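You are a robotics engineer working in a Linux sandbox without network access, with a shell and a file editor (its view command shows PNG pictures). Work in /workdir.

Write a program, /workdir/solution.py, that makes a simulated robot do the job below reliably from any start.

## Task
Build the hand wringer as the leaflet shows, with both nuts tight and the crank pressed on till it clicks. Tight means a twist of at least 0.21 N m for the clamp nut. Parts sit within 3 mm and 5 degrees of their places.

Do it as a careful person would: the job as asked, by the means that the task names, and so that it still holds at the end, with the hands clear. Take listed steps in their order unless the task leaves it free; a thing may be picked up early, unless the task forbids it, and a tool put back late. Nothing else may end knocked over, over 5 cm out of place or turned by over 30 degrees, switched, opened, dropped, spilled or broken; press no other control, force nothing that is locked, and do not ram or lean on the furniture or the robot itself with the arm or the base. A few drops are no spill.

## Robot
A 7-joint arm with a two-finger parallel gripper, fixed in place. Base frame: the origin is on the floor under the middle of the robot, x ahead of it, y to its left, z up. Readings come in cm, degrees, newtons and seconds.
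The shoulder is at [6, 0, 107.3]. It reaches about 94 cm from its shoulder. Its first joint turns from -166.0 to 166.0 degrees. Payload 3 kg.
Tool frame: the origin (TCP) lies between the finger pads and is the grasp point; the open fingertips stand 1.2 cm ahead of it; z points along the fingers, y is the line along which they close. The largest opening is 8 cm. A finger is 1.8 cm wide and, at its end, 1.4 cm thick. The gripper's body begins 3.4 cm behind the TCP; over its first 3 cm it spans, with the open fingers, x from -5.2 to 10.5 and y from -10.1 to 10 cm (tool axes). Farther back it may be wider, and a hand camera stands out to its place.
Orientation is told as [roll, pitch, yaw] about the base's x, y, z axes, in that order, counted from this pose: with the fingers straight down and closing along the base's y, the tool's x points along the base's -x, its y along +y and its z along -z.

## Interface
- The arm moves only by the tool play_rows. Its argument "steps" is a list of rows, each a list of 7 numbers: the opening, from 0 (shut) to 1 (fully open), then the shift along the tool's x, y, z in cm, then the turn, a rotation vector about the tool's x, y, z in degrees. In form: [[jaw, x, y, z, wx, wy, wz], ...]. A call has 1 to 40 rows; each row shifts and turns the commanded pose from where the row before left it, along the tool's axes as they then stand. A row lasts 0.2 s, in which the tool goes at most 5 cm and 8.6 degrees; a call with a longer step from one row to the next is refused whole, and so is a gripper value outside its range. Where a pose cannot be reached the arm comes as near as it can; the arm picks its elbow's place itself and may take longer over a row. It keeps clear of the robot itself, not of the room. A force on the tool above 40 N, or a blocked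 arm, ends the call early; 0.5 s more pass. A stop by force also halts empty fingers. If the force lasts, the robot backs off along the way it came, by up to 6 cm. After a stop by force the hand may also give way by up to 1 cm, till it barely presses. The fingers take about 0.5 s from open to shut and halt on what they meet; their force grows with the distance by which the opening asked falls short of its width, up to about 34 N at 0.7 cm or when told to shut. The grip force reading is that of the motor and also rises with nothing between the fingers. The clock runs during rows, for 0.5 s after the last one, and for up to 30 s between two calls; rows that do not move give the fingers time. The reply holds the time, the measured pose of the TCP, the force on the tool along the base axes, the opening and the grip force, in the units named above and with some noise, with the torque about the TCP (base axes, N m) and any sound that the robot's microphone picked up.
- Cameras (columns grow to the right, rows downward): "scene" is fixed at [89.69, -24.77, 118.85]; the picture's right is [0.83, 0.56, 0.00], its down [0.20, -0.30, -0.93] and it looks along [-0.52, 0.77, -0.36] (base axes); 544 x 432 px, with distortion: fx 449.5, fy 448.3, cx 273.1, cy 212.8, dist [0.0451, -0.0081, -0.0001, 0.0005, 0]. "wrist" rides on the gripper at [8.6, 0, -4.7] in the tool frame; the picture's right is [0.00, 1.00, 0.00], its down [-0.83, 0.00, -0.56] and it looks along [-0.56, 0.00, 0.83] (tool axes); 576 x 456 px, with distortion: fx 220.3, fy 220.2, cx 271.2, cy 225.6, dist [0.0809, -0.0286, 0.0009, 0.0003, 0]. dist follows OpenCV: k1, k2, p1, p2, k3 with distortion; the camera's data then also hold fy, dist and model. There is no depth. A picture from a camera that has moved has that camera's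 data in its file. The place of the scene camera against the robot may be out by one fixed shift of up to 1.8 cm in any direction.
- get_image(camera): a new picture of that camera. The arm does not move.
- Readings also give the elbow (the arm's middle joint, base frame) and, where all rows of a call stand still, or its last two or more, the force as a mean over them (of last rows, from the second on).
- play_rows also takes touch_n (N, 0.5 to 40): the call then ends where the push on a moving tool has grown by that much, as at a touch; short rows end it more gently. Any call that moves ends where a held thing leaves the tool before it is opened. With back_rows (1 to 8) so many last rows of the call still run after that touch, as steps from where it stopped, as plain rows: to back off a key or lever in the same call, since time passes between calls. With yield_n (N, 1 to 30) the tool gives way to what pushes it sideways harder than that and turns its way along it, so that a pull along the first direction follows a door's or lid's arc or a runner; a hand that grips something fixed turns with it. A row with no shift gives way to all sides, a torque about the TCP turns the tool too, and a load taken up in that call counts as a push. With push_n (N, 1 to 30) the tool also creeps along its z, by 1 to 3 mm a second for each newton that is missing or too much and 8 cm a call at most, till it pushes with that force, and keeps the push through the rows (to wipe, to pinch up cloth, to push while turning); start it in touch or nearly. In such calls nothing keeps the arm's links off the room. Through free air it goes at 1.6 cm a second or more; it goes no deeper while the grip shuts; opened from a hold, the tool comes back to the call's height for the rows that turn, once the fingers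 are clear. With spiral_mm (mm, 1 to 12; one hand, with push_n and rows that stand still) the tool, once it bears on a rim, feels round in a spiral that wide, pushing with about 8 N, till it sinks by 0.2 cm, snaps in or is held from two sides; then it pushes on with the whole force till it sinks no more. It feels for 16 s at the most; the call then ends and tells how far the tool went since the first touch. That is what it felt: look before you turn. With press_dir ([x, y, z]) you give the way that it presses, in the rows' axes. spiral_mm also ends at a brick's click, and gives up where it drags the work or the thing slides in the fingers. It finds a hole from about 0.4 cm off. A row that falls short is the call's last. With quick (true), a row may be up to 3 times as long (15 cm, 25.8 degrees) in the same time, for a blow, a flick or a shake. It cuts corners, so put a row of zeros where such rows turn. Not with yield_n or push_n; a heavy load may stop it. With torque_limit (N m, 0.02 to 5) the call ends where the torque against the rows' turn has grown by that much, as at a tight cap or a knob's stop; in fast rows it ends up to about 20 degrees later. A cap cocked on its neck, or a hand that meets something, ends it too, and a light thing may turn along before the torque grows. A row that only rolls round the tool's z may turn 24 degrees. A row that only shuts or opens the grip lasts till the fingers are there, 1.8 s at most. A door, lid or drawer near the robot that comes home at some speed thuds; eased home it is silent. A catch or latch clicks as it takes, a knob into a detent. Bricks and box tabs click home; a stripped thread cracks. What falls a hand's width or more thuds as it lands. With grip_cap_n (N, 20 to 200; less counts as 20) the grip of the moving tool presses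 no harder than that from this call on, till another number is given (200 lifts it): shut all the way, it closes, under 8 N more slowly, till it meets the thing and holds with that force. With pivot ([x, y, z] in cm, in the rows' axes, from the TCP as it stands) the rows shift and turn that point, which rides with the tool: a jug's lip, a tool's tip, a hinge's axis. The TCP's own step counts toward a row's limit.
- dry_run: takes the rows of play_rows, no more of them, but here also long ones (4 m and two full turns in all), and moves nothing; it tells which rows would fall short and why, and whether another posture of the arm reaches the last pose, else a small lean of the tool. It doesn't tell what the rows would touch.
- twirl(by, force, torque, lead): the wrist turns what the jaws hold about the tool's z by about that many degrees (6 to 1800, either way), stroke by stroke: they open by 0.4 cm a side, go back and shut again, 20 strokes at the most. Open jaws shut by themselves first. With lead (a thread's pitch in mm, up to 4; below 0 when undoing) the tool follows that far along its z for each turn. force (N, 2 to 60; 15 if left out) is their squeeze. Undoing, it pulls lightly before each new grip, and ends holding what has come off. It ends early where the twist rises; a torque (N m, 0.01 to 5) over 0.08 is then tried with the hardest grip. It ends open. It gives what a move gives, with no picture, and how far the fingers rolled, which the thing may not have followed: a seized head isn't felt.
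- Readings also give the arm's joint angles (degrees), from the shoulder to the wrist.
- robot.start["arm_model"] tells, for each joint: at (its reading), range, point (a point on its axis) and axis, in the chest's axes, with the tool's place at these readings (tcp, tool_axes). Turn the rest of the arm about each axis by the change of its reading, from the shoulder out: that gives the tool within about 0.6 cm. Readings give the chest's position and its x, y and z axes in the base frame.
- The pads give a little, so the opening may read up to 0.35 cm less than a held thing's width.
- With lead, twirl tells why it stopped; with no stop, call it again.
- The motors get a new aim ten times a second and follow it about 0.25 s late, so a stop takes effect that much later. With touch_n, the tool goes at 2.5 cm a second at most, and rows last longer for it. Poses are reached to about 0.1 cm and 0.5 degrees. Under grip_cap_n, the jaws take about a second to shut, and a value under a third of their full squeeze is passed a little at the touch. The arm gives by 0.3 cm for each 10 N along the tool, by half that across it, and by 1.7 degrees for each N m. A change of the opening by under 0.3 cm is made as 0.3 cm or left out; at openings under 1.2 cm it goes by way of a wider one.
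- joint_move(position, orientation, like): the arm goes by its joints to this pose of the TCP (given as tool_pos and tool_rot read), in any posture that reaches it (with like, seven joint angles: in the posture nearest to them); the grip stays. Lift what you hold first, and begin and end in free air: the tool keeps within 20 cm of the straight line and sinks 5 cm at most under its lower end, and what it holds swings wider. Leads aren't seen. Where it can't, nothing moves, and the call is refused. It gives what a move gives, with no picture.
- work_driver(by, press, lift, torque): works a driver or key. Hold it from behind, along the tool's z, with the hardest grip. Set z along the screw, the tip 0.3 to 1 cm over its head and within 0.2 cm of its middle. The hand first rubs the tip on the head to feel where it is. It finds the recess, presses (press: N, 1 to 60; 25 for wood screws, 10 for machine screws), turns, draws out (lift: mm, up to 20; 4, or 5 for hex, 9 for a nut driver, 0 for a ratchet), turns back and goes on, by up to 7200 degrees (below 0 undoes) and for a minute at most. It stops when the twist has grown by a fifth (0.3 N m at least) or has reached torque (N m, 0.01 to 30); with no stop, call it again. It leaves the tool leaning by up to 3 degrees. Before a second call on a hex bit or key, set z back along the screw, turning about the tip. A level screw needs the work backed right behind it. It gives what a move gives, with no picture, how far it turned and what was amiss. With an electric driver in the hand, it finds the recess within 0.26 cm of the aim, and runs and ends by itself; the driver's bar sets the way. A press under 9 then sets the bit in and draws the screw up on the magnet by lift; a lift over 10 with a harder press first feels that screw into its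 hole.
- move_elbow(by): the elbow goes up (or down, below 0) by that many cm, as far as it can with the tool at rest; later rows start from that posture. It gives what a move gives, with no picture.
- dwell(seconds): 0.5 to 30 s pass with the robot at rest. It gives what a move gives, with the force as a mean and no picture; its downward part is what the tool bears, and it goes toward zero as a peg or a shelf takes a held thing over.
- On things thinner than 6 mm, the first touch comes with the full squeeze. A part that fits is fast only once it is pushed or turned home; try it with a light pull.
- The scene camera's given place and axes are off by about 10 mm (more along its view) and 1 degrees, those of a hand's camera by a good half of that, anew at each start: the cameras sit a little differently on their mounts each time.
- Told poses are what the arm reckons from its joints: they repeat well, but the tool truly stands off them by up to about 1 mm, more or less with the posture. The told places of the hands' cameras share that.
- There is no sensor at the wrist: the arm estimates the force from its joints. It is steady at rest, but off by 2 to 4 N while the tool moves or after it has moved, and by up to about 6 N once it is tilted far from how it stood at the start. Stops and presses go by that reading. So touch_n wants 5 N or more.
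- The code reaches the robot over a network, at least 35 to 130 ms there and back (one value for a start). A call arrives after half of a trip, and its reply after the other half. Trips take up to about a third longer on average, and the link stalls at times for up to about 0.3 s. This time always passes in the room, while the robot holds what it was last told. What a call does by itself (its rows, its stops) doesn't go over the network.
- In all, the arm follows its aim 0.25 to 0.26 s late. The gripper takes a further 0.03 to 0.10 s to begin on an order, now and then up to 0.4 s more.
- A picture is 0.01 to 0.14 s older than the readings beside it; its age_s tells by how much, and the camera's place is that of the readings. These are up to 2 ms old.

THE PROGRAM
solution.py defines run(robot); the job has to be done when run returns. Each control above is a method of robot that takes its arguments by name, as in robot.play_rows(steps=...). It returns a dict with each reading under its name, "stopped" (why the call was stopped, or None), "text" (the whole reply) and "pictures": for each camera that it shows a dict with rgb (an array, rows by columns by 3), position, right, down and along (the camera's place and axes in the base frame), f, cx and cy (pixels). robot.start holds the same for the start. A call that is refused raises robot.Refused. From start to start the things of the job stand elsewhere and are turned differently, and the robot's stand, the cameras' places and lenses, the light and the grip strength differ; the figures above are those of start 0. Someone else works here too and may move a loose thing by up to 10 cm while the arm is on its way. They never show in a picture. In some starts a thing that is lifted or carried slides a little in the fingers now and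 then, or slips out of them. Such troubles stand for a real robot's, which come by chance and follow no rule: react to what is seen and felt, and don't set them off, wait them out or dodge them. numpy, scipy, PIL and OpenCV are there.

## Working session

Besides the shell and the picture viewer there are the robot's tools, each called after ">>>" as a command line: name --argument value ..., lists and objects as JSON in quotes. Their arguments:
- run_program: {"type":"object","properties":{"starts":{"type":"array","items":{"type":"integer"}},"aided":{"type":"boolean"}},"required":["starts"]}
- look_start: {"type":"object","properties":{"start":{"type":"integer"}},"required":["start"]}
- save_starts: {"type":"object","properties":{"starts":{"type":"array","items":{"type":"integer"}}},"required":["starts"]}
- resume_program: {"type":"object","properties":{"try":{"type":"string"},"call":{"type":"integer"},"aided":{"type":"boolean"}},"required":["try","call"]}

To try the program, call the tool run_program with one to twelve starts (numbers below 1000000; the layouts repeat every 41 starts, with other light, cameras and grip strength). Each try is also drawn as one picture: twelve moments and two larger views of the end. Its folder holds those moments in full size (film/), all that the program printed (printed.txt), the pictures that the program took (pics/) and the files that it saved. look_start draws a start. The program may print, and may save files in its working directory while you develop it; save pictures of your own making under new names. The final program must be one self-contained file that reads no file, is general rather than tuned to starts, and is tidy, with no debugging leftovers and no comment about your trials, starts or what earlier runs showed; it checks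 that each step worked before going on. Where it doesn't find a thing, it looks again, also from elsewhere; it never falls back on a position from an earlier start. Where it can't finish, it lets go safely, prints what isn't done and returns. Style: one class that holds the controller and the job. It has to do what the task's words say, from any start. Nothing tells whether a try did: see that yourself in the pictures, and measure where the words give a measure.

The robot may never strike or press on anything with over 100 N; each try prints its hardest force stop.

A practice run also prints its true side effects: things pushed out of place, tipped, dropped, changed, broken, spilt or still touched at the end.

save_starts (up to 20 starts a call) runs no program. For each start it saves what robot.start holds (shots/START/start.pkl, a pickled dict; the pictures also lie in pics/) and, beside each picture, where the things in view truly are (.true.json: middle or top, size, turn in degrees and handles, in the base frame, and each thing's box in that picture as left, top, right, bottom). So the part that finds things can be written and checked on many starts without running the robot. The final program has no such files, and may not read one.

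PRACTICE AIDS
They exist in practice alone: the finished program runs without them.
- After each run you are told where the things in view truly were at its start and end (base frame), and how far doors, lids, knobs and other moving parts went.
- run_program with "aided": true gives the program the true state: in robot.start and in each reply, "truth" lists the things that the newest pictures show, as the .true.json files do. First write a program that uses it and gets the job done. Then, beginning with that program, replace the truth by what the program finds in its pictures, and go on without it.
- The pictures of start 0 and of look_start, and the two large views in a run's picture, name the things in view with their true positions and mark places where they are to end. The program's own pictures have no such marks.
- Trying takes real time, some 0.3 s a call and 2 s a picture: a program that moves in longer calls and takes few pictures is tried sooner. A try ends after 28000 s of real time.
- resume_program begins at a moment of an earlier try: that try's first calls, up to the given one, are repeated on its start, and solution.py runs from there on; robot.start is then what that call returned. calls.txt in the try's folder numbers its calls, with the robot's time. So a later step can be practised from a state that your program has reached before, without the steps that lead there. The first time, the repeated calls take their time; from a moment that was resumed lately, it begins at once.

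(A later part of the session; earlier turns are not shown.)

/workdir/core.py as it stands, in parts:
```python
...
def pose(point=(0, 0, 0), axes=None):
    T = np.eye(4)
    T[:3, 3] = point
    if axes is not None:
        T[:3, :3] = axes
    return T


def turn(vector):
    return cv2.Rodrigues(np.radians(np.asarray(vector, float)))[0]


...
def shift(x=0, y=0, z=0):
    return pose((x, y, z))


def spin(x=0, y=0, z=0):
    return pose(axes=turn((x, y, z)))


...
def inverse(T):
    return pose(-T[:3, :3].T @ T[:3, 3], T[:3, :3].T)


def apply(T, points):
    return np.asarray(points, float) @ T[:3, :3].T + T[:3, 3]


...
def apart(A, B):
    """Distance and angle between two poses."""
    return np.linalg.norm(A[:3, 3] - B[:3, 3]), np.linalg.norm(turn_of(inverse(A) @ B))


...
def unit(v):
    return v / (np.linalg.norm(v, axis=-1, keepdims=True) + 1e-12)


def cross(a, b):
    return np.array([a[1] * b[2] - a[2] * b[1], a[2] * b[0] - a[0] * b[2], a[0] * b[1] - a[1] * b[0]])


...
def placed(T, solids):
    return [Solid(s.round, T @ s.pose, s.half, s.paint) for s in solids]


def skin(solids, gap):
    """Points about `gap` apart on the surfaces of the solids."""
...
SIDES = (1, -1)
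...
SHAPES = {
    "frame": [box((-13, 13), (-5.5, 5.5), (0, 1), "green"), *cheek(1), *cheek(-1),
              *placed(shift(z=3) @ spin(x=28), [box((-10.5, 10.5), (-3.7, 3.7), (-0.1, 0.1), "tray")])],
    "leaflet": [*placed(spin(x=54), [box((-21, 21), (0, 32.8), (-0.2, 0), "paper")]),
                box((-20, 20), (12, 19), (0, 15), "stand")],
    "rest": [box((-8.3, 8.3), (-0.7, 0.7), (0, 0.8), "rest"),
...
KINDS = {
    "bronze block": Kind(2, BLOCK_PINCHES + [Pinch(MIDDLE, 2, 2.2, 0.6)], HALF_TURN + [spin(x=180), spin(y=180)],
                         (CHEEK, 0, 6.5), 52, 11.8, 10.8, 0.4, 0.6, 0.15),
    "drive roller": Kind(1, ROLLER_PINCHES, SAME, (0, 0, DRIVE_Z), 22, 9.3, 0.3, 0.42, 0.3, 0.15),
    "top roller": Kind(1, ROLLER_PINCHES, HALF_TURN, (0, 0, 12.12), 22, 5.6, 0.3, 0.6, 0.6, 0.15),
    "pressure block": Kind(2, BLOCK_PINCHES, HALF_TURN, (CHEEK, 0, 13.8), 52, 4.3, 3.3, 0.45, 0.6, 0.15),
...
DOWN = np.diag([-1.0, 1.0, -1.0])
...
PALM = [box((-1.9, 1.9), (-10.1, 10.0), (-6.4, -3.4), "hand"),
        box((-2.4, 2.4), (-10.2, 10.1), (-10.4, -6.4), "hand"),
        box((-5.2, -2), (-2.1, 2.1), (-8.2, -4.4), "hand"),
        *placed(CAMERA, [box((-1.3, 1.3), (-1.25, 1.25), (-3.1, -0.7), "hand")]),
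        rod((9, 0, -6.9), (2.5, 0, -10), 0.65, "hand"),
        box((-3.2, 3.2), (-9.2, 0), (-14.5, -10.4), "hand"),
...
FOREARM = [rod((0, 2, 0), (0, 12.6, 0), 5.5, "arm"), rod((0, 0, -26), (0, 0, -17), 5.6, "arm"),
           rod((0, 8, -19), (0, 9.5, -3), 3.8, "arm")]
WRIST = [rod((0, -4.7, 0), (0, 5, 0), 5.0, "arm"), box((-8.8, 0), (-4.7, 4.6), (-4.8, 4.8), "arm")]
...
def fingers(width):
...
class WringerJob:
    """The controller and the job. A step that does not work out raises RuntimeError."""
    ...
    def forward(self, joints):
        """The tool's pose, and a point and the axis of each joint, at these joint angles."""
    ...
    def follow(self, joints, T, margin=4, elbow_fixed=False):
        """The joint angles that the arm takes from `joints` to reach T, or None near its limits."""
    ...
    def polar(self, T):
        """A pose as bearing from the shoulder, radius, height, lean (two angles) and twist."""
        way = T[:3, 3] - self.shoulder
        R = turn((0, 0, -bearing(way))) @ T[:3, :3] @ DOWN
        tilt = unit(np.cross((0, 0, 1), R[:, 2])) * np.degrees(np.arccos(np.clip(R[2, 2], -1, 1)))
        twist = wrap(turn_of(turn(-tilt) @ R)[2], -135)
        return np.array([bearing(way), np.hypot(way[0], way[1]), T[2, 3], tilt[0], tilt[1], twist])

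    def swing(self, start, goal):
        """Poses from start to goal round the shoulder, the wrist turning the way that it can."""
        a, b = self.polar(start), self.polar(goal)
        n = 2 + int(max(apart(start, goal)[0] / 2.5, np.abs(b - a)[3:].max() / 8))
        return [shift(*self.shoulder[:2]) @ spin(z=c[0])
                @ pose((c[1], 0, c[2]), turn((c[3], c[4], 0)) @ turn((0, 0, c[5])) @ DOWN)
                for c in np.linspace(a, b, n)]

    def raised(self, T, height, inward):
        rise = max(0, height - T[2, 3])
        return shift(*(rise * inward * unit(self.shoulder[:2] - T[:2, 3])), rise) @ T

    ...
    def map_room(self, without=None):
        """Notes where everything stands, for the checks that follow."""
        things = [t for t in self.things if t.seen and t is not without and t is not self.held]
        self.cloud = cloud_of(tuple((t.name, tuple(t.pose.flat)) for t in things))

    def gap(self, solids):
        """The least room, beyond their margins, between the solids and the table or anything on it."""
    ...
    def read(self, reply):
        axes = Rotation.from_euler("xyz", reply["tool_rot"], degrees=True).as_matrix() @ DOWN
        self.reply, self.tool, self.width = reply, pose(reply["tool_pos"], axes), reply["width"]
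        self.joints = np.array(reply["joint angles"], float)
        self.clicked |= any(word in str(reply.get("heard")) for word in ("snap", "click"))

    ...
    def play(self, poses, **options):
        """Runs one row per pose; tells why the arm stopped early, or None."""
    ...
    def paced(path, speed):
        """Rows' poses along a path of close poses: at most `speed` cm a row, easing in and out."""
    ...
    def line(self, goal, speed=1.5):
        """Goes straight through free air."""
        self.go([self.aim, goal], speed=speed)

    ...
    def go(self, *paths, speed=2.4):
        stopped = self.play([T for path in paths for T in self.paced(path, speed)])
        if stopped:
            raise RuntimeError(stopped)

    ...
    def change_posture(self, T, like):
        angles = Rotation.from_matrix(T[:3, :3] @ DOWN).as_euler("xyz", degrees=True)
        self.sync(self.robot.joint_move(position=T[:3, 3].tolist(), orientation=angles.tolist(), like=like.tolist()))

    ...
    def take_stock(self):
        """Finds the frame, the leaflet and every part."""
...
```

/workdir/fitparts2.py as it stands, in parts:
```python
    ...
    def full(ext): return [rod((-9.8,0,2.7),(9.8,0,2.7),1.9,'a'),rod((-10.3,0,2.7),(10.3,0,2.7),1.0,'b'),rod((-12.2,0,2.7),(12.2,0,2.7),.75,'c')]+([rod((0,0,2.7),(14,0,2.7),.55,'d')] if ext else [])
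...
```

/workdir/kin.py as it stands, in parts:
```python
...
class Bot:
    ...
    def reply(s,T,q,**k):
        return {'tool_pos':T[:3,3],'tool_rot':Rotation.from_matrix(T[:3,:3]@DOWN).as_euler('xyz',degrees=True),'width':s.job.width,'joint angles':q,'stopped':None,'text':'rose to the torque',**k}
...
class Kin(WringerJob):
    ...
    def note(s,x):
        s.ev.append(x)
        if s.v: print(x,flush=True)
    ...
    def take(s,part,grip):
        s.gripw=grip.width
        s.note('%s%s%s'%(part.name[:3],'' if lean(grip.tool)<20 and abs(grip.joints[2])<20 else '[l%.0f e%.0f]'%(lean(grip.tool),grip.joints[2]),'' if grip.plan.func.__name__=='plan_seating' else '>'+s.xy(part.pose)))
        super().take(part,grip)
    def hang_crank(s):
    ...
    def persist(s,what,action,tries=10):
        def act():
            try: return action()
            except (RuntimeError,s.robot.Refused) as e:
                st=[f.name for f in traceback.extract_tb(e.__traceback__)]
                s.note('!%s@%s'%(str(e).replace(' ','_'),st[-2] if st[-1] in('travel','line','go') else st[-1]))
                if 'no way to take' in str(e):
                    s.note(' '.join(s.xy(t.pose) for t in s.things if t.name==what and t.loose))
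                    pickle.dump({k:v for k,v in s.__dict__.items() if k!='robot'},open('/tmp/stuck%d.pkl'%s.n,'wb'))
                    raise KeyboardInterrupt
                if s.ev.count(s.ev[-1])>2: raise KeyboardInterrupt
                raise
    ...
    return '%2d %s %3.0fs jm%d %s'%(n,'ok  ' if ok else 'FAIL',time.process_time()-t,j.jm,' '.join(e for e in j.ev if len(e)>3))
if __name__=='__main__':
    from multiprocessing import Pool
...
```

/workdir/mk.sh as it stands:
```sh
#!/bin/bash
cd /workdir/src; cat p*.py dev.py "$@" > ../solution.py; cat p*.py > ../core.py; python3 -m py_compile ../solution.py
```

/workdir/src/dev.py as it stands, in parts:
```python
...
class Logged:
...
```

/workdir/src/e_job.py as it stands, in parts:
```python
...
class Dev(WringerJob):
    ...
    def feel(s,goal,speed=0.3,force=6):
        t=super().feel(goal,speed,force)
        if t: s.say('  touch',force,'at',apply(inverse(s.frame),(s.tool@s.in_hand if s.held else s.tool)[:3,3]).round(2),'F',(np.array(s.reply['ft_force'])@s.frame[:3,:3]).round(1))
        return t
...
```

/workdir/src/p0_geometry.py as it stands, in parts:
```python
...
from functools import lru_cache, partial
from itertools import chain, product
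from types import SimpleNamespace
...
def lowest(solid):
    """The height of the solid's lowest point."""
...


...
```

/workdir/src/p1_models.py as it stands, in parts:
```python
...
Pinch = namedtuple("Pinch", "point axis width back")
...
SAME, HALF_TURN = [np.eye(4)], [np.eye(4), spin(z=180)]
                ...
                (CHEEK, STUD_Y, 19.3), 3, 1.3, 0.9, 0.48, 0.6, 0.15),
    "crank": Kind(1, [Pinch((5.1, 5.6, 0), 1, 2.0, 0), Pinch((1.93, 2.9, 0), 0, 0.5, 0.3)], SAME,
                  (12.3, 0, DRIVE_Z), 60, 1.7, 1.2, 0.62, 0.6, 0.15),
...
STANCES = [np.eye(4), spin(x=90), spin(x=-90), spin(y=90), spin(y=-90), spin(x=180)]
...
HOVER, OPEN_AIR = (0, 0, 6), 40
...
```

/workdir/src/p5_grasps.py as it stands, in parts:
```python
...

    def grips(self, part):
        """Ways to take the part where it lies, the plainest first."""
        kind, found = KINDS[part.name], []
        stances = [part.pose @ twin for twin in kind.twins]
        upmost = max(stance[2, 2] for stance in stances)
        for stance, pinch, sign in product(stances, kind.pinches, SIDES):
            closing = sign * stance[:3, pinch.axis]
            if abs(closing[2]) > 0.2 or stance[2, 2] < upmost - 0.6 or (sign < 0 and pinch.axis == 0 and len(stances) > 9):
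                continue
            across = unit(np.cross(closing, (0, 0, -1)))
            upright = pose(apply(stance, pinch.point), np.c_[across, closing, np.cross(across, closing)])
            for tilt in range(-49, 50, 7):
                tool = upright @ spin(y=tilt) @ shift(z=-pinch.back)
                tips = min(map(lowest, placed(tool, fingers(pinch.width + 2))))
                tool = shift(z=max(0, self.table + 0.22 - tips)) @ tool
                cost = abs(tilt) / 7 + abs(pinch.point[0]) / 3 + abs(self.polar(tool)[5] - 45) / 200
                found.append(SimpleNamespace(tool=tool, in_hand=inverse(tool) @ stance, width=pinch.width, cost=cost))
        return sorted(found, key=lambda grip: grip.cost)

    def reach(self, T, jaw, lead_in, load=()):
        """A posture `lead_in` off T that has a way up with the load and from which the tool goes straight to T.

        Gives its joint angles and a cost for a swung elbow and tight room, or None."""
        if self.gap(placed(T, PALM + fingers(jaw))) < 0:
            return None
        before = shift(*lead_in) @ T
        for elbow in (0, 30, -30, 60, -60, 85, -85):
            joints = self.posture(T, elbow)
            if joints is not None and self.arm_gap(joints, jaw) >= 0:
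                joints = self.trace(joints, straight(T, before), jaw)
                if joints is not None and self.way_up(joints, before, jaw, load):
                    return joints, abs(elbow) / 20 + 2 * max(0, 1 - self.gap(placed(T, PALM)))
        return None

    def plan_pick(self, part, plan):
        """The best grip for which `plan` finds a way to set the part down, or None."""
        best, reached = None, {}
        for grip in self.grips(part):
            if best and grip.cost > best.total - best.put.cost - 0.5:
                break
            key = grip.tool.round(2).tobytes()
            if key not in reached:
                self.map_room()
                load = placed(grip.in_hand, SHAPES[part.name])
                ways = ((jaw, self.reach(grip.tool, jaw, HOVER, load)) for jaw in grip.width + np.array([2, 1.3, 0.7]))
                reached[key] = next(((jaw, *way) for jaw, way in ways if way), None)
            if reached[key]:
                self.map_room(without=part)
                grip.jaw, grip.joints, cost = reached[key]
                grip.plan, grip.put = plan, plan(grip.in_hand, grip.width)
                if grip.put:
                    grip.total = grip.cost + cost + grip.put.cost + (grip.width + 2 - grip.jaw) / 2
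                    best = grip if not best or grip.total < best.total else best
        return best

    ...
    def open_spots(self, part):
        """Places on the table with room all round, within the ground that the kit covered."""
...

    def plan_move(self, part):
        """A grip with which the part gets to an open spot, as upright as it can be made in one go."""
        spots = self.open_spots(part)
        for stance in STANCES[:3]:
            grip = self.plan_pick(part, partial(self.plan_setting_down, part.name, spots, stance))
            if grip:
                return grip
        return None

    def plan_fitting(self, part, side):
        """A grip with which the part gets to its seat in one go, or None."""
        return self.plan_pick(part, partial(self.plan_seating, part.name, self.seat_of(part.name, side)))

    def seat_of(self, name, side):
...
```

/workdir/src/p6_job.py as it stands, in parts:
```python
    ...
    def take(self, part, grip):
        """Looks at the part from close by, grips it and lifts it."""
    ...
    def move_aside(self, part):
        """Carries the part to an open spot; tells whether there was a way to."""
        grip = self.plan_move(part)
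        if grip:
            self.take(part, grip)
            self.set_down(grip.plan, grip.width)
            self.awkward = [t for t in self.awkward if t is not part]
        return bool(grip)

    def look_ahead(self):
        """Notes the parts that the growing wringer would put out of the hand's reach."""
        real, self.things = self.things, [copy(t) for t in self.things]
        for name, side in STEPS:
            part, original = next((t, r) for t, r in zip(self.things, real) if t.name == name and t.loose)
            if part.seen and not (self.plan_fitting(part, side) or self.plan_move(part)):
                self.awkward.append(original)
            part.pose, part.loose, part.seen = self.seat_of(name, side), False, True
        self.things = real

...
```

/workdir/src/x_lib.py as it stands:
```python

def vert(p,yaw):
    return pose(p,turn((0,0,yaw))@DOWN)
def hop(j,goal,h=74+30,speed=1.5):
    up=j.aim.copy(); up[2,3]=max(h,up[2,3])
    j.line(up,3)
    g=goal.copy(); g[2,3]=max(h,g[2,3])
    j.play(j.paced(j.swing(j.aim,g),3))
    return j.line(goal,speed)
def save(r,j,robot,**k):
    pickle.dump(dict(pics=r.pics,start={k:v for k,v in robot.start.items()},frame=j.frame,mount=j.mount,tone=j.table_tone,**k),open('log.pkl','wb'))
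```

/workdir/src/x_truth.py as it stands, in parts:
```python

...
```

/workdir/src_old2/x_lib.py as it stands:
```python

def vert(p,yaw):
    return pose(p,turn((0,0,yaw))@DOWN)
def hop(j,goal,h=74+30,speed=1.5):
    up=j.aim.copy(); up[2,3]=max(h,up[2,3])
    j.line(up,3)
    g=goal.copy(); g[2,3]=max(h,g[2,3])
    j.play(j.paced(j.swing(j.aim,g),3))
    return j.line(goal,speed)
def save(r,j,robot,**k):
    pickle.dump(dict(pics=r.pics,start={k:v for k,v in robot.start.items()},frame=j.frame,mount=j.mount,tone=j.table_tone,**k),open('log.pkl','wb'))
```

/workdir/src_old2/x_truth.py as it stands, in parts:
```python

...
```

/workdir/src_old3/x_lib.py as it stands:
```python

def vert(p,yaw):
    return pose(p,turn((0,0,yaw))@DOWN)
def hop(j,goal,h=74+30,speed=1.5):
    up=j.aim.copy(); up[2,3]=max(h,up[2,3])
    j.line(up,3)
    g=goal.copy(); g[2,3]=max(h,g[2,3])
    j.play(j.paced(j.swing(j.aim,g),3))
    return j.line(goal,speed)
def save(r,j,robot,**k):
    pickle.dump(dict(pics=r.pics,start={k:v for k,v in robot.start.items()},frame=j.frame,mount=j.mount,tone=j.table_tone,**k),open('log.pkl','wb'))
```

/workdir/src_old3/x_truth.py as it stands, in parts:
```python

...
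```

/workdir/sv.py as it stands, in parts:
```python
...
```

```bash
cd /workdir && cat > stuck.py <<'EOF'
from kin import *
def load(n):
    j=Kin(n); j.__dict__.update(pickle.load(open('/tmp/stuck%d.pkl'%n,'rb'))); j.robot.job=j; return j
def draw(j,S=6,w=480,h=400):
    im=np.full((h,w,3),255,np.uint8)
    Fi=inverse(j.frame)
    def px(P): return np.rint(np.c_[w/2+P[:,0]*S*0.8,h*0.5-P[:,1]*S*0.8]).astype(np.int32)
    col={'green':(0,140,0),'red':(220,0,0),'blue':(0,0,220),'bronze':(190,140,0),'black':(0,0,0),'wood':(150,100,50),'cream':(200,200,150),'wire':(200,0,200)}
    for t in j.things:
        for s in placed(Fi@t.pose,SHAPES[t.name]):
            cv2.polylines(im,[cv2.convexHull(px(skin([s],.5)))],True,col.get(s.paint,(150,150,150)),1)
    sh=apply(Fi,j.shoulder)
    for r in (60,70,80,90): cv2.circle(im,tuple(map(int,px(sh[None])[0])),int(r*S*.8),(200,200,255),1)
    cv2.putText(im,'%d sh(%.0f,%.0f,%.0f)'%(j.n,*sh),(5,15),0,.5,(0,0,0),1)
    return im
if __name__=='__main__':
    ns=[0,2,4,10,11,14,17,18,31,39,40]
    ims=[draw(load(n)) for n in ns]; ims.append(ims[0]*0)
    from PIL import Image
    Image.fromarray(np.vstack([np.hstack(ims[i:i+4]) for i in (0,4,8)])).save('/tmp/a.png')
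EOF
python3 stuck.py
```

```text
(no output)
```

View /tmp/a.png

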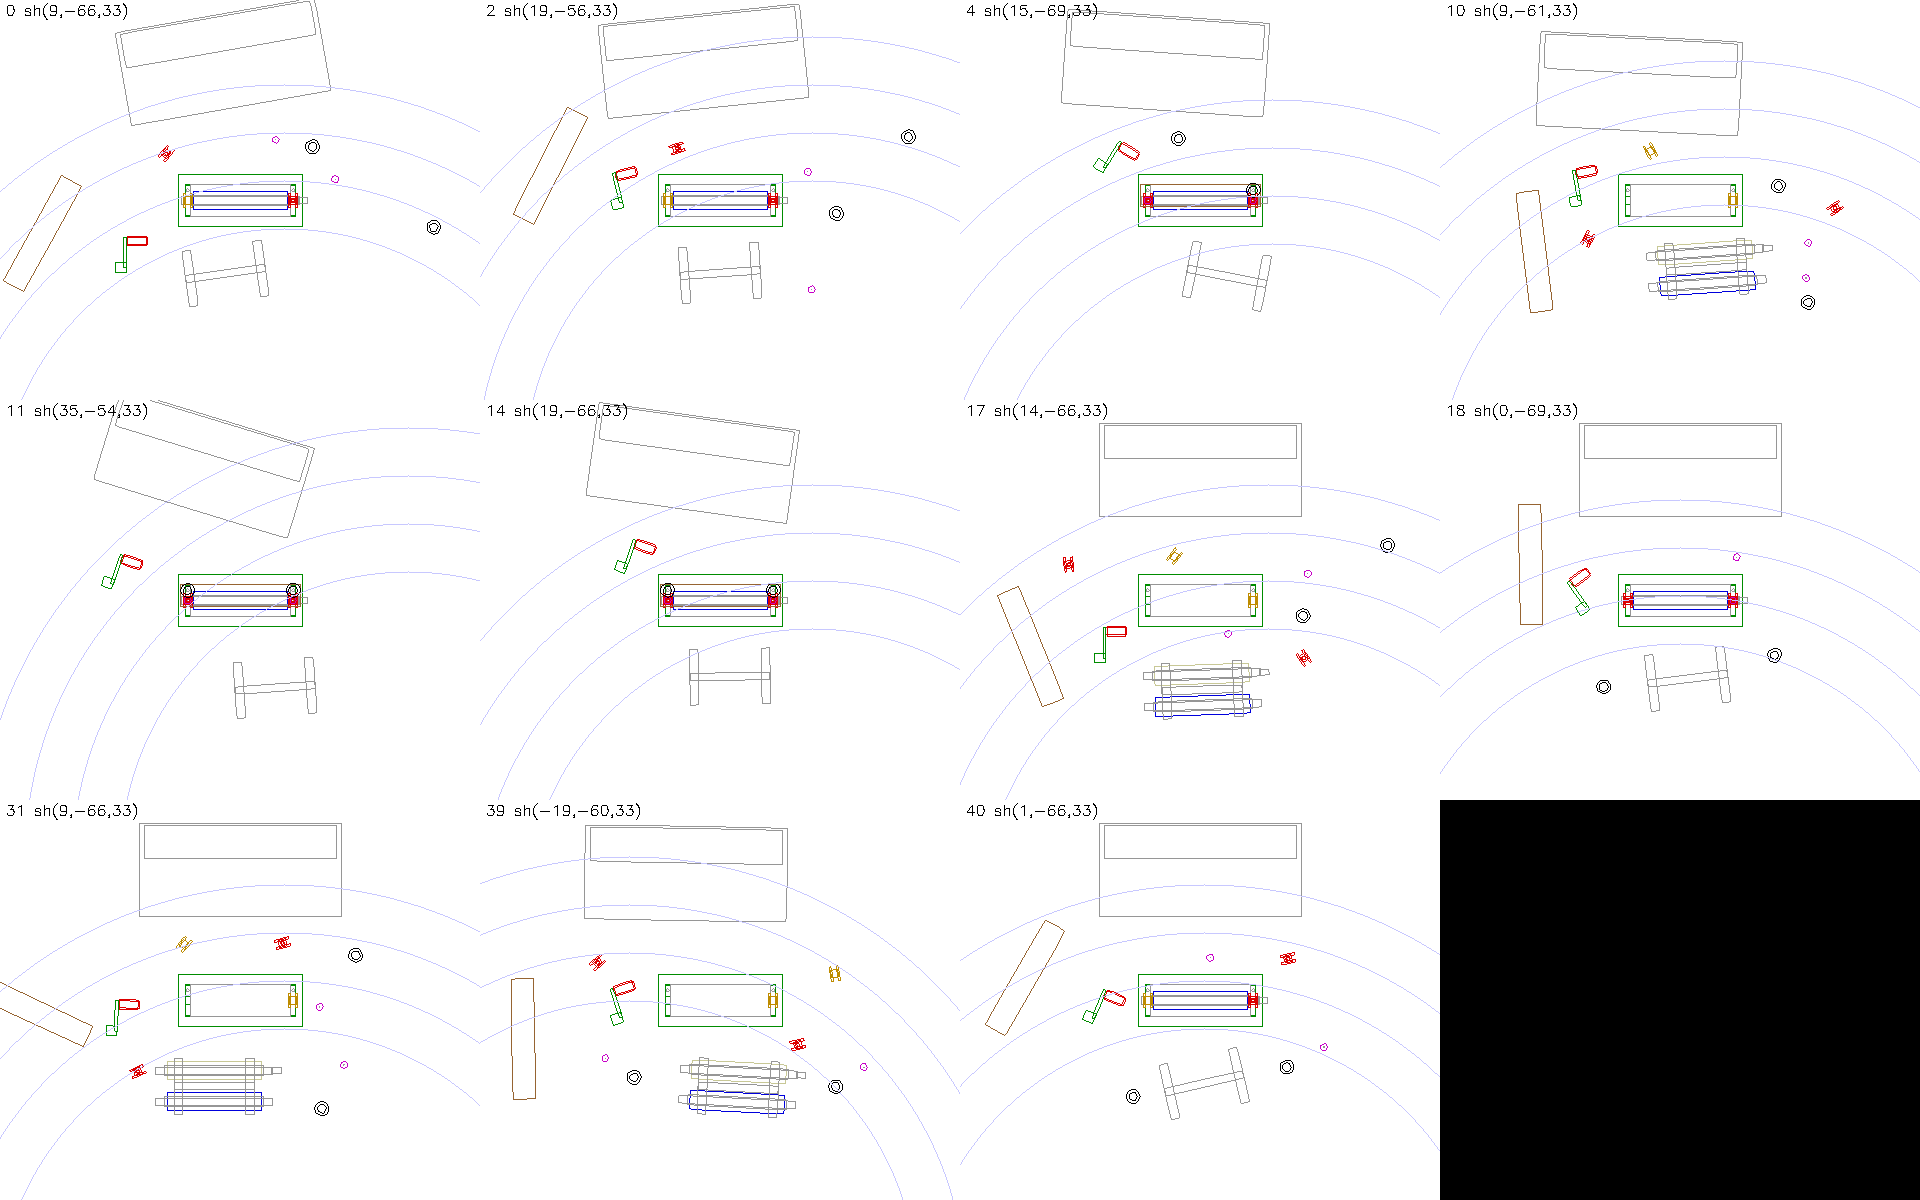

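```bash
cd /workdir && cat > why.py <<'EOF'
from stuck import *
from scipy.optimize import minimize
WANT={0:'pressure block',2:'pressure block',4:'nut',10:'bronze block',11:'crank',14:'crank',17:'bronze block',18:'spring',31:'bronze block',39:'bronze block',40:'pressure block'}
def gaps(j,q,jaw):
    tool,points,axes=j.forward(q); out=[j.gap(placed(tool,PALM)),j.gap(placed(tool,fingers(jaw)))]
    for axis,link in ((axes[4],FOREARM),(axes[6],WRIST)):
        out.append(j.gap(placed(pose(points[5],np.array([cross(axes[5],axis),axes[5],axis]).T),link)))
    return np.array(out)
def post(j,T,elbow):
    c=j.polar(T)
    return j.follow([c[0]-0.7*elbow,c[1]-35,elbow,170-1.1*c[1],0,60,-c[5]],T,2,True)
def best(j,part,yawmax,rollmax,N=1500):
    rng=np.random.default_rng(0); kind=KINDS[part.name]; res=[]
    def ev(x,pinch,sign):
        yaw,tilt,roll,elbow=x
        closing=sign*part.pose[:3,pinch.axis]; across=unit(np.cross(closing,(0,0,-1)))
        up=pose(apply(part.pose,pinch.point),turn((0,0,yaw))@np.c_[across,closing,np.cross(across,closing)])
        tool=up@spin(x=roll)@spin(y=tilt)@shift(z=-pinch.back)
        jaw=pinch.width+1.3
        tool=shift(z=max(0,j.table+.22-min(map(lowest,placed(tool,fingers(jaw))))))@tool
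        q=post(j,tool,elbow)
        if q is None: return -9,None,None
        g=gaps(j,q,jaw); g[1]=3
        return g.min(),g,q
    j.map_room(without=part)
    ym=180 if part.name in('nut','spring') else yawmax
    lim=np.array([ym,60,rollmax,100])
    pins=[p for p in kind.pinches if p.axis!=2]
    for _ in range(N):
        x=rng.uniform(-1,1,4)*lim; p=pins[rng.integers(len(pins))]; s=rng.choice(SIDES)
        res.append((ev(x,p,s)[0],x,p,s))
    res.sort(key=lambda r:-r[0]); out=[]
    for v,x,p,s in res[:3]:
        for k in range(150):
            y=np.clip(x+rng.normal(size=4)*[6,4,3,10]*(1-k/170),-lim,lim); w=ev(y,p,s)[0]
            if w>v: v,x=w,y
        out.append((v,x,p,s))
    v,x,p,s=max(out,key=lambda r:r[0]); _,g,q=ev(x,p,s)
    return '%5.2f x%s ax%d g%s q%s'%(v,x.round(),p.axis,None if g is None else g.round(1),None if q is None else q.round())
def do(n):
    j=load(n); part=max((t for t in j.things if t.name==WANT[n] and t.loose),key=lambda t:j.polar(t.pose)[1])
    return '\n'.join(['%d %s %s'%(n,part.name,j.xy(part.pose))]+['   yaw%d roll%d '%a+best(j,part,*a) for a in ((0,0),(0,10),(20,0),(20,12))])
if __name__=='__main__':
    from multiprocessing import Pool
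    with Pool(2) as p:
        for r in p.imap(do,WANT): print(r,flush=True)
    print(load(0).arm['range'])
EOF
time python3 why.py
```

```text
0 pressure block (-16,10)r79
   yaw0 roll0 -1.35 x[  0.   2.   0. -77.] ax0 g[-1.4  3.   3.  -1.3] q[  87.   95.  -77.   40.   82.   77. -137.]
   yaw0 roll10 -0.56 x[  0.   3.   6. -69.] ax1 g[-0.6  3.   3.  -0.5] q[ 85.  92. -69.  36.  68.  74. -43.]
   yaw20 roll0  0.26 x[-20.  50.   0.  52.] ax0 g[0.3 3.  2.7 3. ] q[  56.   90.   52.   39. -107.   85.  -65.]
   yaw20 roll12  0.35 x[-20.  49.   5.  -3.] ax0 g[0.3 3.  2.7 3. ] q[ 74.  75.  -3.  50. -55.  62. -59.]
2 pressure block (-9,11)r72
   yaw0 roll0  0.41 x[ 0. 20.  0.  1.] ax1 g[0.4 3.  1.  1.5] q[67. 78.  1. 35.  1. 86.  5.]
   yaw0 roll10  1.07 x[  0.  20. -10.  12.] ax1 g[1.1 3.  2.4 3. ] q[61. 79. 12. 35. -2. 87.  2.]
   yaw20 roll0  0.76 x[ 11.  20.   0. -10.] ax1 g[0.8 3.  0.8 1.3] q[ 72.  79. -10.  35.   8.  86.  -6.]
   yaw20 roll12  1.76 x[ 16.  18. -11. -35.] ax1 g[1.8 3.  2.4 2.9] q[ 78.  81. -35.  35.  42.  91. -23.]
4 nut (-5,13)r84
   yaw0 roll0 -4.38 x[-21. -43.   0.  -0.] ax0 g[-4.4  3.  -1.2 -4.2] q[ 12.  71.  -0.  61. -64.  17.  80.]
   yaw0 roll10 -4.14 x[-152.  -48.    4.    2.] ax0 g[-4.1  3.  -4.  -4.1] q[ 14.  71.   2.  61.  79.  15. -99.]
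   yaw20 roll0 -4.38 x[-21. -43.   0.  -0.] ax0 g[-4.4  3.  -1.2 -4.2] q[ 12.  71.  -0.  61. -64.  17.  80.]
   yaw20 roll12 -4.35 x[-10.  43. -11.  53.] ax0 g[-4.3  3.  -1.2 -4.3] q[ -15.   84.   53.   62. -116.   41. -112.]
10 bronze block (-6,10)r73
   yaw0 roll0 -0.39 x[  0.  17.   0. -47.] ax0 g[-0.4  3.  -0.3  0.2] q[ 78.  81. -47.  44.  42.  84. -27.]
   yaw0 roll10  0.16 x[ 0. -3. -5. 76.] ax0 g[0.2 3.  0.2 1.6] q[ 11.  91.  76.  75. -82.  72.  11.]
   yaw20 roll0  0.74 x[-20. -13.   0.  67.] ax0 g[0.7 3.  0.8 1.1] q[  9.  83.  67.  86. -91.  58.  42.]
   yaw20 roll12  0.92 x[-12.  -1. -10.  77.] ax0 g[1.1 3.  1.  0.9] q[ 11.  92.  77.  73. -80.  73.  21.]
11 crank (-29,4)r86
   yaw0 roll0 -4.38 x[  0. -46.   0. -71.] ax1 g[-4.2  3.  -2.7 -4.4] q[ 76.  96. -71.  62. 135.  54. -82.]
   yaw0 roll10 -1.93 x[  0. -13.  10. -77.] ax1 g[-1.   3.   3.  -1.9] q[ 66.  97. -77.  38.  87.  60. -46.]
   yaw20 roll0  2.36 x[ 20.  32.   0. -59.] ax0 g[2.4 3.  3.  2.5] q[  68.   95.  -59.   35.   42.   44. -132.]
   yaw20 roll12  2.35 x[ 19.  32.   0. -60.] ax0 g[2.3 3.  3.  2.6] q[  68.   95.  -60.   35.   42.   44. -132.]
14 crank (-22,7)r84
   yaw0 roll0 -1.05 x[ 0. 60.  0. 52.] ax0 g[-1.1  3.   0.1  0.8] q[  53.   87.   52.   56. -133.   64.  -70.]
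   yaw0 roll10 -0.53 x[  0.  40. -10.  -4.] ax0 g[-0.5  3.   3.   0.4] q[  79.   82.   -4.   37.  -44.   50. -105.]
   yaw20 roll0 -0.12 x[-13.  52.   0.  63.] ax0 g[-0.1  3.   1.6  2.5] q[  62.   96.   63.   35. -127.   72.  -78.]
   yaw20 roll12  0.21 x[-20.  50.   8.  -5.] ax0 g[0.2 3.  2.4 2.2] q[ 81.  84.  -5.  35. -55.  53. -69.]
17 bronze block (-5,9)r77
   yaw0 roll0 -0.16 x[ 0. -3.  0. 84.] ax0 g[ 0.2  3.  -0.2  3. ] q[  30.   97.   84.   48.  -88.   82. -108.]
   yaw0 roll10  0.02 x[ 0. -4.  1. 79.] ax0 g[0. 3. 0. 3.] q[  30.   95.   79.   48.  -82.   80. -109.]
   yaw20 roll0  0.08 x[-20.   5.   0.  74.] ax0 g[0.1 3.  0.1 2.8] q[ 30.  92.  74.  50. -76.  77.  91.]
   yaw20 roll12  0.89 x[ 15.  20.  12. -77.] ax1 g[0.9 3.  0.9 3. ] q[ 87.  92. -77.  57. 106.  86.  98.]
18 spring (12,9)r79
   yaw0 roll0 -0.50 x[16. 53.  0. 55.] ax0 g[-0.5  3.   2.7  3. ] q[-37.  94.  55.  35.  -5.  69.  78.]
   yaw0 roll10  0.44 x[ 27.  45. -10. -28.] ax0 g[0.4 3.  1.7 3. ] q[ -9.  84. -28.  36.  77.  79.  50.]
   yaw20 roll0 -0.50 x[16. 53.  0. 55.] ax0 g[-0.5  3.   2.7  3. ] q[-37.  94.  55.  35.  -5.  69.  78.]
   yaw20 roll12  0.88 x[-150.   45.  -12.   51.] ax0 g[0.9 3.  1.5 3. ] q[-36.  90.  51.  38.  -8.  68.  63.]
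31 bronze block (-12,12)r80
   yaw0 roll0 -1.28 x[  0.  25.   0. -77.] ax0 g[-1.3  3.   3.  -1.3] q[ 100.   97.  -77.   59.   71.   56. -136.]
   yaw0 roll10 -0.77 x[  0.  20. -10. -73.] ax0 g[-0.8  3.   3.  -0.8] q[  86.   95.  -73.   35.   57.   70. -128.]
   yaw20 roll0 -0.69 x[-11. -28.   0.  65.] ax1 g[-0.7  3.  -0.5 -0.6] q[ 17.  90.  65.  70. -84.  38.   5.]
   yaw20 roll12 -0.59 x[  4.  22. -12. -56.] ax0 g[-0.6  3.   3.  -0.6] q[  86.   88.  -56.   41.   36.   63. -129.]
39 bronze block (24,6)r78
   yaw0 roll0  1.92 x[ 0. 37.  0. 71.] ax0 g[1.9 3.  1.9 3. ] q[   6.   97.   71.   76.  -77.   36. -205.]
   yaw0 roll10  2.08 x[  0. -22. -10. -62.] ax0 g[2.1 3.  2.1 3. ] q[ 84.  84. -62.  62.  95.  73. -78.]
   yaw20 roll0  2.84 x[ 20.  29.   0. -47.] ax0 g[2.8 3.  2.8 3. ] q[ 79.  76. -47.  65.  87.  64.  75.]
   yaw20 roll12  3.00 x[-20.  21.  -7. -40.] ax1 g[3. 3. 3. 3.] q[ 66.  83. -40.  37.  64.  77.  45.]
40 pressure block (18,9)r76
   yaw0 roll0  0.69 x[  0. -18.   0. -46.] ax0 g[1.  3.  0.7 1.7] q[ -47.   85.  -46.   35.   62.   83. -133.]
   yaw0 roll10  2.02 x[  0. -23.   9. -77.] ax0 g[2.  3.  2.  2.9] q[ -35.   93.  -77.   51.  104.   91. -146.]
   yaw20 roll0  1.99 x[-20.  35.   0.  52.] ax0 g[2. 3. 3. 3.] q[-87.  86.  52.  43. -20.  71.  78.]
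   yaw20 roll12  2.72 x[-20.  30.  -5. -22.] ax0 g[2.7 3.  2.8 3. ] q[-53.  71. -22.  56.  57.  68.  52.]
[[-164.0, 164.0], [-99.0, 99.0], [-164.0, 164.0], [6.0, 174.0], [-164.0, 164.0], [-33.0, 179.0], [-209.0, 119.0]]
real	2m13.799s
user	4m12.483s
sys	0m0.108s
```

```bash
cd /workdir && cat > why2.py <<'EOF'
from why import *
def do(n):
    s=load(n); part=max((t for t in s.things if t.name==WANT[n] and t.loose),key=lambda t:s.polar(t.pose)[1])
    j=Kin(n); j.take_stock(); part=min(j.things,key=lambda t:apart(t.pose,part.pose)[0])
    return '\n'.join(['%d %s %s'%(n,part.name,j.xy(part.pose))]+['   yaw%d roll%d '%a+best(j,part,*a,N=2500) for a in ((0,0),(15,10),(30,15),(45,30),(90,60))])
if __name__=='__main__':
    from multiprocessing import Pool
    with Pool(2) as p:
        for r in p.imap(do,[0,4,10,11,14,17,18,31]): print(r,flush=True)
EOF
time python3 why2.py
```

```text
0 pressure block (-16,10)r79
   yaw0 roll0 -1.35 x[  0.   2.   0. -83.] ax0 g[-1.4  3.   3.  -1.3] q[  87.   97.  -83.   40.   87.   79. -137.]
   yaw15 roll10 -0.21 x[-15.  43.  -7.  55.] ax0 g[-0.2  3.   3.   3. ] q[  56.   90.   55.   35. -103.   85.  -77.]
   yaw30 roll15  1.53 x[ 30. -15. -10. -80.] ax1 g[1.5 3.  3.  1.5] q[ 90.  96. -80.  37.  67.  74. 113.]
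   yaw45 roll30  1.85 x[-37.  -3.  21. -51.] ax1 g[1.9 3.  3.  1.9] q[ 85.  86. -51.  37.  33.  68.   4.]
   yaw90 roll60  2.00 x[-48.   8. -19. -78.] ax1 g[2. 3. 3. 2.] q[  92.   95.  -78.   41.   64.   72. -172.]
4 nut (-5,13)r84
   yaw0 roll0  0.32 x[162.  26.   0.  60.] ax0 g[0.3 3.  0.3 0.9] q[ -13.   89.   60.   52.  -92.   50. -127.]
   yaw15 roll10  1.09 x[150.  26.   9.  66.] ax0 g[1.1 3.  1.1 1.1] q[ -16.   91.   66.   55.  -97.   49. -113.]
   yaw30 roll15  1.07 x[151.  26.   9.  46.] ax0 g[1.1 3.  1.1 1.1] q[ -10.   82.   46.   55.  -76.   40. -114.]
   yaw45 roll30  1.06 x[151.  26.   9.  42.] ax0 g[1.1 3.  1.2 1.1] q[  -9.   80.   42.   56.  -72.   38. -114.]
   yaw90 roll60  0.95 x[  3.  17.  25. -65.] ax0 g[1.  3.  1.  1.1] q[  29.   92.  -65.   37.  102.   67. -207.]
10 bronze block (-6,10)r73
   yaw0 roll0 -0.39 x[  0.  17.   0. -48.] ax0 g[-0.4  3.  -0.3  0.2] q[ 78.  81. -48.  45.  44.  84. -28.]
   yaw15 roll10  0.95 x[-13.  -0.  -9.  78.] ax0 g[1.1 3.  0.9 1. ] q[ 11.  93.  78.  73. -81.  74.  21.]
   yaw30 roll15  1.09 x[-30.  10. -15. -27.] ax0 g[1.1 3.  1.1 2. ] q[ 70.  65. -27.  66.  45.  67. -13.]
   yaw45 roll30  1.86 x[ 45.  11. -18. -83.] ax1 g[1.9 3.  1.9 2.5] q[ 93.  95. -83.  70. 109.  96.  -9.]
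   yaw90 roll60  1.81 x[ 44.  12. -18. -33.] ax1 g[1.8 3.  1.8 2.6] q[ 74.  65. -33.  71.  58.  66.  -5.]
11 crank (-29,4)r86
   yaw0 roll0 -3.78 x[ 0. 35.  0. 67.] ax1 g[-3.8  3.  -3.1 -3.8] q[   7.   96.   67.   56.  -72.   34. -196.]
   yaw15 roll10  2.42 x[ 12.  28.   8. -64.] ax0 g[2.4 3.  3.  2.5] q[  69.   95.  -64.   38.   56.   45. -129.]
   yaw30 roll15  2.41 x[ 11.  27.   8. -68.] ax0 g[2.4 3.  3.  2.4] q[  69.   96.  -68.   36.   60.   47. -129.]
   yaw45 roll30  2.41 x[ 12.  28.   8. -67.] ax0 g[2.4 3.  3.  2.5] q[  69.   96.  -67.   37.   59.   46. -130.]
   yaw90 roll60  2.40 x[ 13.  28.   8. -67.] ax0 g[2.4 3.  3.  2.6] q[  70.   96.  -67.   38.   59.   46. -131.]
14 crank (-22,7)r84
   yaw0 roll0 -1.05 x[  0.  60.   0. -21.] ax0 g[-1.   3.  -0.7  1.1] q[ 88.  77. -21.  54. -65.  34. -66.]
   yaw15 roll10 -0.13 x[ -7.  52. -10. -52.] ax0 g[-0.1  3.   0.3  3. ] q[  96.   94.  -52.   35.   -1.   49. -102.]
   yaw30 roll15  0.63 x[-29.  37.  13. -31.] ax0 g[0.6 3.  3.  0.7] q[ 89.  86. -31.  37.  -9.  48. -79.]
   yaw45 roll30  0.86 x[ 45. -17.  21. -71.] ax0 g[0.9 3.  3.  0.9] q[ 96.  96. -71.  35.  56.  54.  -3.]
   yaw90 roll60  1.02 x[ 34.  23. -16. -73.] ax0 g[1.1 3.  3.  1. ] q[ 101.   97.  -73.   42.   64.   50. -176.]
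17 bronze block (-5,9)r77
   yaw0 roll0 -0.15 x[ 0. -3.  0. 84.] ax0 g[ 0.2  3.  -0.2  3. ] q[  30.   97.   84.   48.  -88.   82. -108.]
   yaw15 roll10  0.55 x[ 15. -13.  10.  71.] ax0 g[0.5 3.  0.6 0.9] q[  33.   92.   71.   40.  -61.   78. -134.]
   yaw30 roll15  1.22 x[ 18.  16. -15.  -6.] ax0 g[1.3 3.  1.2 3. ] q[57. 79. -6. 35. 28. 75. 20.]
   yaw45 roll30  1.54 x[ 42.   8. -21. -34.] ax0 g[1.5 3.  1.5 3. ] q[ 66.  82. -34.  36.  57.  79. -10.]
   yaw90 roll60  1.65 x[-35.   4. -22. -21.] ax1 g[1.7 3.  1.7 3. ] q[ 63.  78. -21.  38.  44.  76. -20.]
18 spring (12,9)r79
   yaw0 roll0 -0.48 x[ 21. -20.   0. -25.] ax0 g[-0.5  3.   1.1 -0.3] q[  5.  82. -25.  35.   5.  68. 100.]
   yaw15 roll10  0.68 x[ 30.  40. -10. -36.] ax0 g[0.7 3.  0.8 2.2] q[ -6.  85. -36.  35.  80.  81.  50.]
   yaw30 roll15  1.06 x[ 32.  41. -13. -24.] ax0 g[1.1 3.  1.1 2.5] q[ -9.  82. -24.  37.  70.  78.  46.]
   yaw45 roll30  1.08 x[ 32.  42. -12.   0.] ax0 g[1.1 3.  1.2 3. ] q[-18.  82.   0.  35.  46.  73.  51.]
   yaw90 roll60  1.07 x[-148.   41.  -13.  -48.] ax0 g[1.1 3.  1.1 2.4] q[ -2.  87. -48.  37.  94.  85.  46.]
31 bronze block (-12,12)r80
   yaw0 roll0 -1.28 x[  0.  25.   0. -76.] ax0 g[-1.2  3.   3.  -1.3] q[ 100.   96.  -76.   59.   70.   55. -136.]
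   yaw15 roll10 -0.68 x[-12. -29.  -1.  64.] ax1 g[-0.7  3.  -0.5 -0.5] q[ 18.  90.  64.  70. -82.  37.   5.]
   yaw30 roll15 -0.34 x[  9.  23. -15. -54.] ax0 g[-0.3  3.   3.  -0.3] q[  86.   87.  -54.   42.   31.   62. -133.]
   yaw45 roll30  0.99 x[ 38.  32.  19. -48.] ax1 g[1.  3.  3.  1.1] q[ 83.  88. -48.  35.  13.  66. -54.]
   yaw90 roll60  0.90 x[ 35.  31.  20. -43.] ax1 g[0.9 3.  3.  0.9] q[ 83.  85. -43.  39.   8.  63. -51.]
real	2m30.591s
user	4m49.420s
sys	0m0.112s
```

```bash
cd /workdir && cp -r src src_old4 && python3 - <<'EOF'
import re
p='src/p5_grasps.py'; s=open(p).read()
a=s.index('    def grips(self, part):'); b=s.index('    def reach(self')
s=s[:a]+'''    def pinches(self, part):
        """The pinches that the part offers from above: each with the part's pose and the upright tool's."""
        stances = [part.pose @ twin for twin in KINDS[part.name].twins]
        upmost = max(stance[2, 2] for stance in stances)
        for stance, pinch, sign in product(stances, KINDS[part.name].pinches, SIDES):
            closing = sign * stance[:3, pinch.axis]
            repeated = sign < 0 and pinch.axis == 0 and len(stances) > 9
            if abs(closing[2]) < 0.2 and stance[2, 2] > upmost - 0.6 and not repeated:
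                across = unit(np.cross(closing, (0, 0, -1)))
                yield pinch, stance, pose(apply(stance, pinch.point), np.c_[across, closing, np.cross(across, closing)])

    def grip_at(self, pinch, stance, upright, tilt, aside=0.0, higher=0.0, roll=0.0, yaw=0.0):
        """A grip that leans by `tilt`. Off centre or askew, it counts on the jaws to drag the part into line."""
        square = upright @ spin(y=tilt) @ shift(z=-pinch.back)
        tool = upright @ spin(z=yaw) @ spin(x=roll) @ spin(y=tilt) @ shift(0, aside, -pinch.back)
        span = pinch.width + 2 * abs(aside) + 0.03 * (abs(yaw) + abs(roll))
        tips = min(map(lowest, placed(tool, fingers(round(span + 2, 1)))))
        lift = shift(z=max(higher, self.table + 0.22 - tips))
        cost = abs(tilt) / 7 + abs(pinch.point[0]) / 3 + abs(self.polar(tool)[5] - 45) / 200
        cost += 2 * abs(aside) + 3 * higher + abs(roll) / 3 + abs(yaw) / 6
        return SimpleNamespace(tool=lift @ tool, in_hand=inverse(lift @ square) @ stance, width=pinch.width,
                               span=span, cost=cost)

    def grips(self, part):
        """Square grips on the part's pinches."""
        return [self.grip_at(*pinch, tilt) for pinch in self.pinches(part) for tilt in range(-49, 50, 7)]

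    def rough_grips(self, part):
        """A wide sample of grips off centre and askew, for a part in a tight corner."""
        pinches, found = list(self.pinches(part)), []
        top = apply(part.pose, skin(SHAPES[part.name][:1], 0.5))[:, 2].max()
        ways = np.random.default_rng(0).uniform((-55, -2.3, 0, -16, -32), (55, 2.3, 0.6, 16, 32), (6000, 5))
        for pinch, way in zip(cycle(pinches), ways):
            grip = self.grip_at(*pinch, *way)
            tips = [lowest(s) for s in placed(grip.tool, fingers(round(grip.span, 1))) if s.paint == "pad"]
            if grip.span < 7.3 and max(tips) < top - 0.6:
                found.append(grip)
        return found

'''+s[b:]
s=s.replace('''    def plan_pick(self, part, plan):
        """The best grip for which `plan` finds a way to set the part down, or None."""
        best, reached = None, {}
        for grip in self.grips(part):''','''    def plan_pick(self, part, grips, plan):
        """The best of the grips for which `plan` finds a way to set the part down, or None."""
        best, reached = None, {}
        for grip in sorted(grips, key=lambda grip: grip.cost):''')
s=s.replace('''                ways = ((jaw, self.reach(grip.tool, jaw, HOVER, load)) for jaw in grip.width + np.array([2, 1.3, 0.7]))
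''','''                jaws = np.minimum(8, grip.span + np.array([2, 1.3, 0.7])).round(1)
                ways = ((jaw, self.reach(grip.tool, jaw, HOVER, load)) for jaw in jaws)
''')
s=s.replace("(grip.width + 2 - grip.jaw) / 2","(grip.span + 2 - grip.jaw) / 2")
s=s.replace('''    def plan_move(self, part):
        """A grip with which the part gets to an open spot, as upright as it can be made in one go."""
        spots = self.open_spots(part)
        for stance in STANCES[:3]:
            grip = self.plan_pick(part, partial(''','''    def plan_move(self, part, grips):
        """A grip with which the part gets to an open spot, as upright as it can be made in one go."""
        spots = self.open_spots(part)
        for stance in STANCES[:3]:
            grip = self.plan_pick(part, grips, partial(''')
s=s.replace('''        return self.plan_pick(part, partial(self.plan_seating, part.name, self.seat_of(part.name, side)))''','''        plan = partial(self.plan_seating, part.name, self.seat_of(part.name, side))
        return self.plan_pick(part, self.grips(part), plan)''')
open(p,'w').write(s)
p='src/p6_job.py'; s=open(p).read()
s=s.replace('''        grip = self.plan_move(part)
        if grip:''','''        grip = self.plan_move(part, self.grips(part)) or self.plan_move(part, self.rough_grips(part))
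        if grip:''')
s=s.replace("or self.plan_move(part)):","or self.plan_move(part, self.grips(part))):")
open(p,'w').write(s)
p='src/p0_geometry.py'; s=open(p).read()
s=s.replace("import chain, product","import chain, cycle, product")
open(p,'w').write(s)
p='src/p1_models.py'; s=open(p).read()
s=s.replace("Pinch((1.93, 2.9, 0), 0, 0.5, 0.3)], SAME,","Pinch((1.93, 2.9, 0), 0, 0.5, 0.3),\n                      Pinch((1.1, 0, 0), 0, 2.2, 0.3), Pinch((0.7, 0, 0), 1, 2.0, 0.3)], SAME,")
open(p,'w').write(s)
p='kin.py'; s=open(p).read()
s=s.replace("        super().take(part,grip)","        if grip.span>grip.width: s.note('ROUGH%.1f'%grip.cost)\n        super().take(part,grip)")
open(p,'w').write(s)
EOF
./mk.sh x_lib.py x_truth.py e_job.py && time timeout 570 python3 kin.py 0 2 4 10 11 14 17 18 31 39 40 | cut -c1-250
```

```text
 0 ok    55s jm9 pre[l10 e-62]>(-16,10)r79 ROUGH11.2 spr[l0 e-62] spr[l0 e64] nut[l35 e-1]>(15,11)r77 cra>(-24,-1)r73
 2 ok    32s jm6 pre>(-9,11)r72 ROUGH6.0 bea>(-35,7)r83 ROUGH7.2 pre[l21 e0]>(6,11)r68 spr[l7 e34] cra[l0 e-63]
 4 ok    57s jm8 nut[l28 e32]>(-5,13)r84 ROUGH9.8 cra[l42 e-30]>(-22,8)r85 bro>(-18,-6)r72 spr[l7 e33] nut[l21 e31]>(22,11)r80
10 ok    19s jm7 bro[l11 e64]>(-6,10)r73 ROUGH5.3 nut[l0 e34] cra[l0 e-32]
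11 ok    29s jm8 cra[l21 e-0]>(-29,4)r86 ROUGH8.1 pre[l28 e7] pre[l49 e-1] spr[l21 e-0] nut[l0 e34] nut[l28 e-0]>(7,9)r69
14 ok    39s jm4 cra[l11 e-31]>(-22,7)r84 ROUGH9.6 bro[l35 e4] spr[l0 e32] nut[l28 e31]>(26,20)r86 cra>(-18,-16)r62
17 ok    39s jm8 bro[l3 e62]>(-5,9)r77 ROUGH2.9 pre[l21 e0] spr[l7 e33] nut>(39,11)r81 cra[l0 e-63]>(-23,-0)r75
18 ok    48s jm8 spr[l46 e-0]>(12,9)r79 ROUGH15.0 nut[l7 e32]>(1,10)r79 bro[l7 e62] cra>(-21,-2)r70
31 FAIL 223s jm2 pre[l1 e-62]>(9,12)r78 ROUGH6.9 !no_way_to_take_it@try_step (-12,12)r80
39 ok    57s jm4 bro>(24,6)r78 ROUGH6.8 nut[l0 e-32]>(3,11)r74 nut[l7 e-31]>(9,10)r76 pre[l35 e-0] cra>(-23,-4)r56 !nohang
40 ok    23s jm5 pre>(18,9)r76 ROUGH5.0 spr[l0 e32] nut[l0 e32] cra>(-24,-3)r68
real	6m9.309s
user	10m22.253s
sys	0m0.203s
```

```bash
cd /workdir && cat > src/e_13.py <<'EOF'
def run(robot):
    r=Logged(robot); j=WringerJob(r)
    j.line(j.raised(j.aim,74+45,0),3)
    def at(rad,z,tilt=0): return shift(*j.shoulder[:2])@spin(z=20)@pose((rad,0,74+z),turn((0,-tilt,0))@DOWN)
    j.go(j.swing(j.aim,at(60,40)))
    for rad in (70,74,76,77,78,78.5,79,79.5,80,80.5,81):
        T=at(rad,38,8); 
        q=j.follow(j.joints,T,-12)
        st=j.play(j.paced([j.aim,T],1.0))
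        print(rad,st,np.round(apart(j.tool,T),2),j.joints,None if q is None else q.round(1),j.reply['ft_force'])
    j.go([j.aim,at(60,40)])
    for elbow,rad in ((60,76),(-75,77),(80,78)):
        T=at(rad,32,10); c=j.polar(T)
        q=j.follow([c[0]-0.7*elbow,c[1]-35,elbow,170-1.1*c[1],0,60,-c[5]],T,-12,True)
        try:
            j.change_posture(T,q); print('jm',q.round(1),j.joints,np.round(apart(j.tool,T),2),j.reply['ft_force'])
        except Exception as e: print(q,e)
EOF
./mk.sh x_lib.py x_truth.py e_13.py
```

```text
(no output)
```

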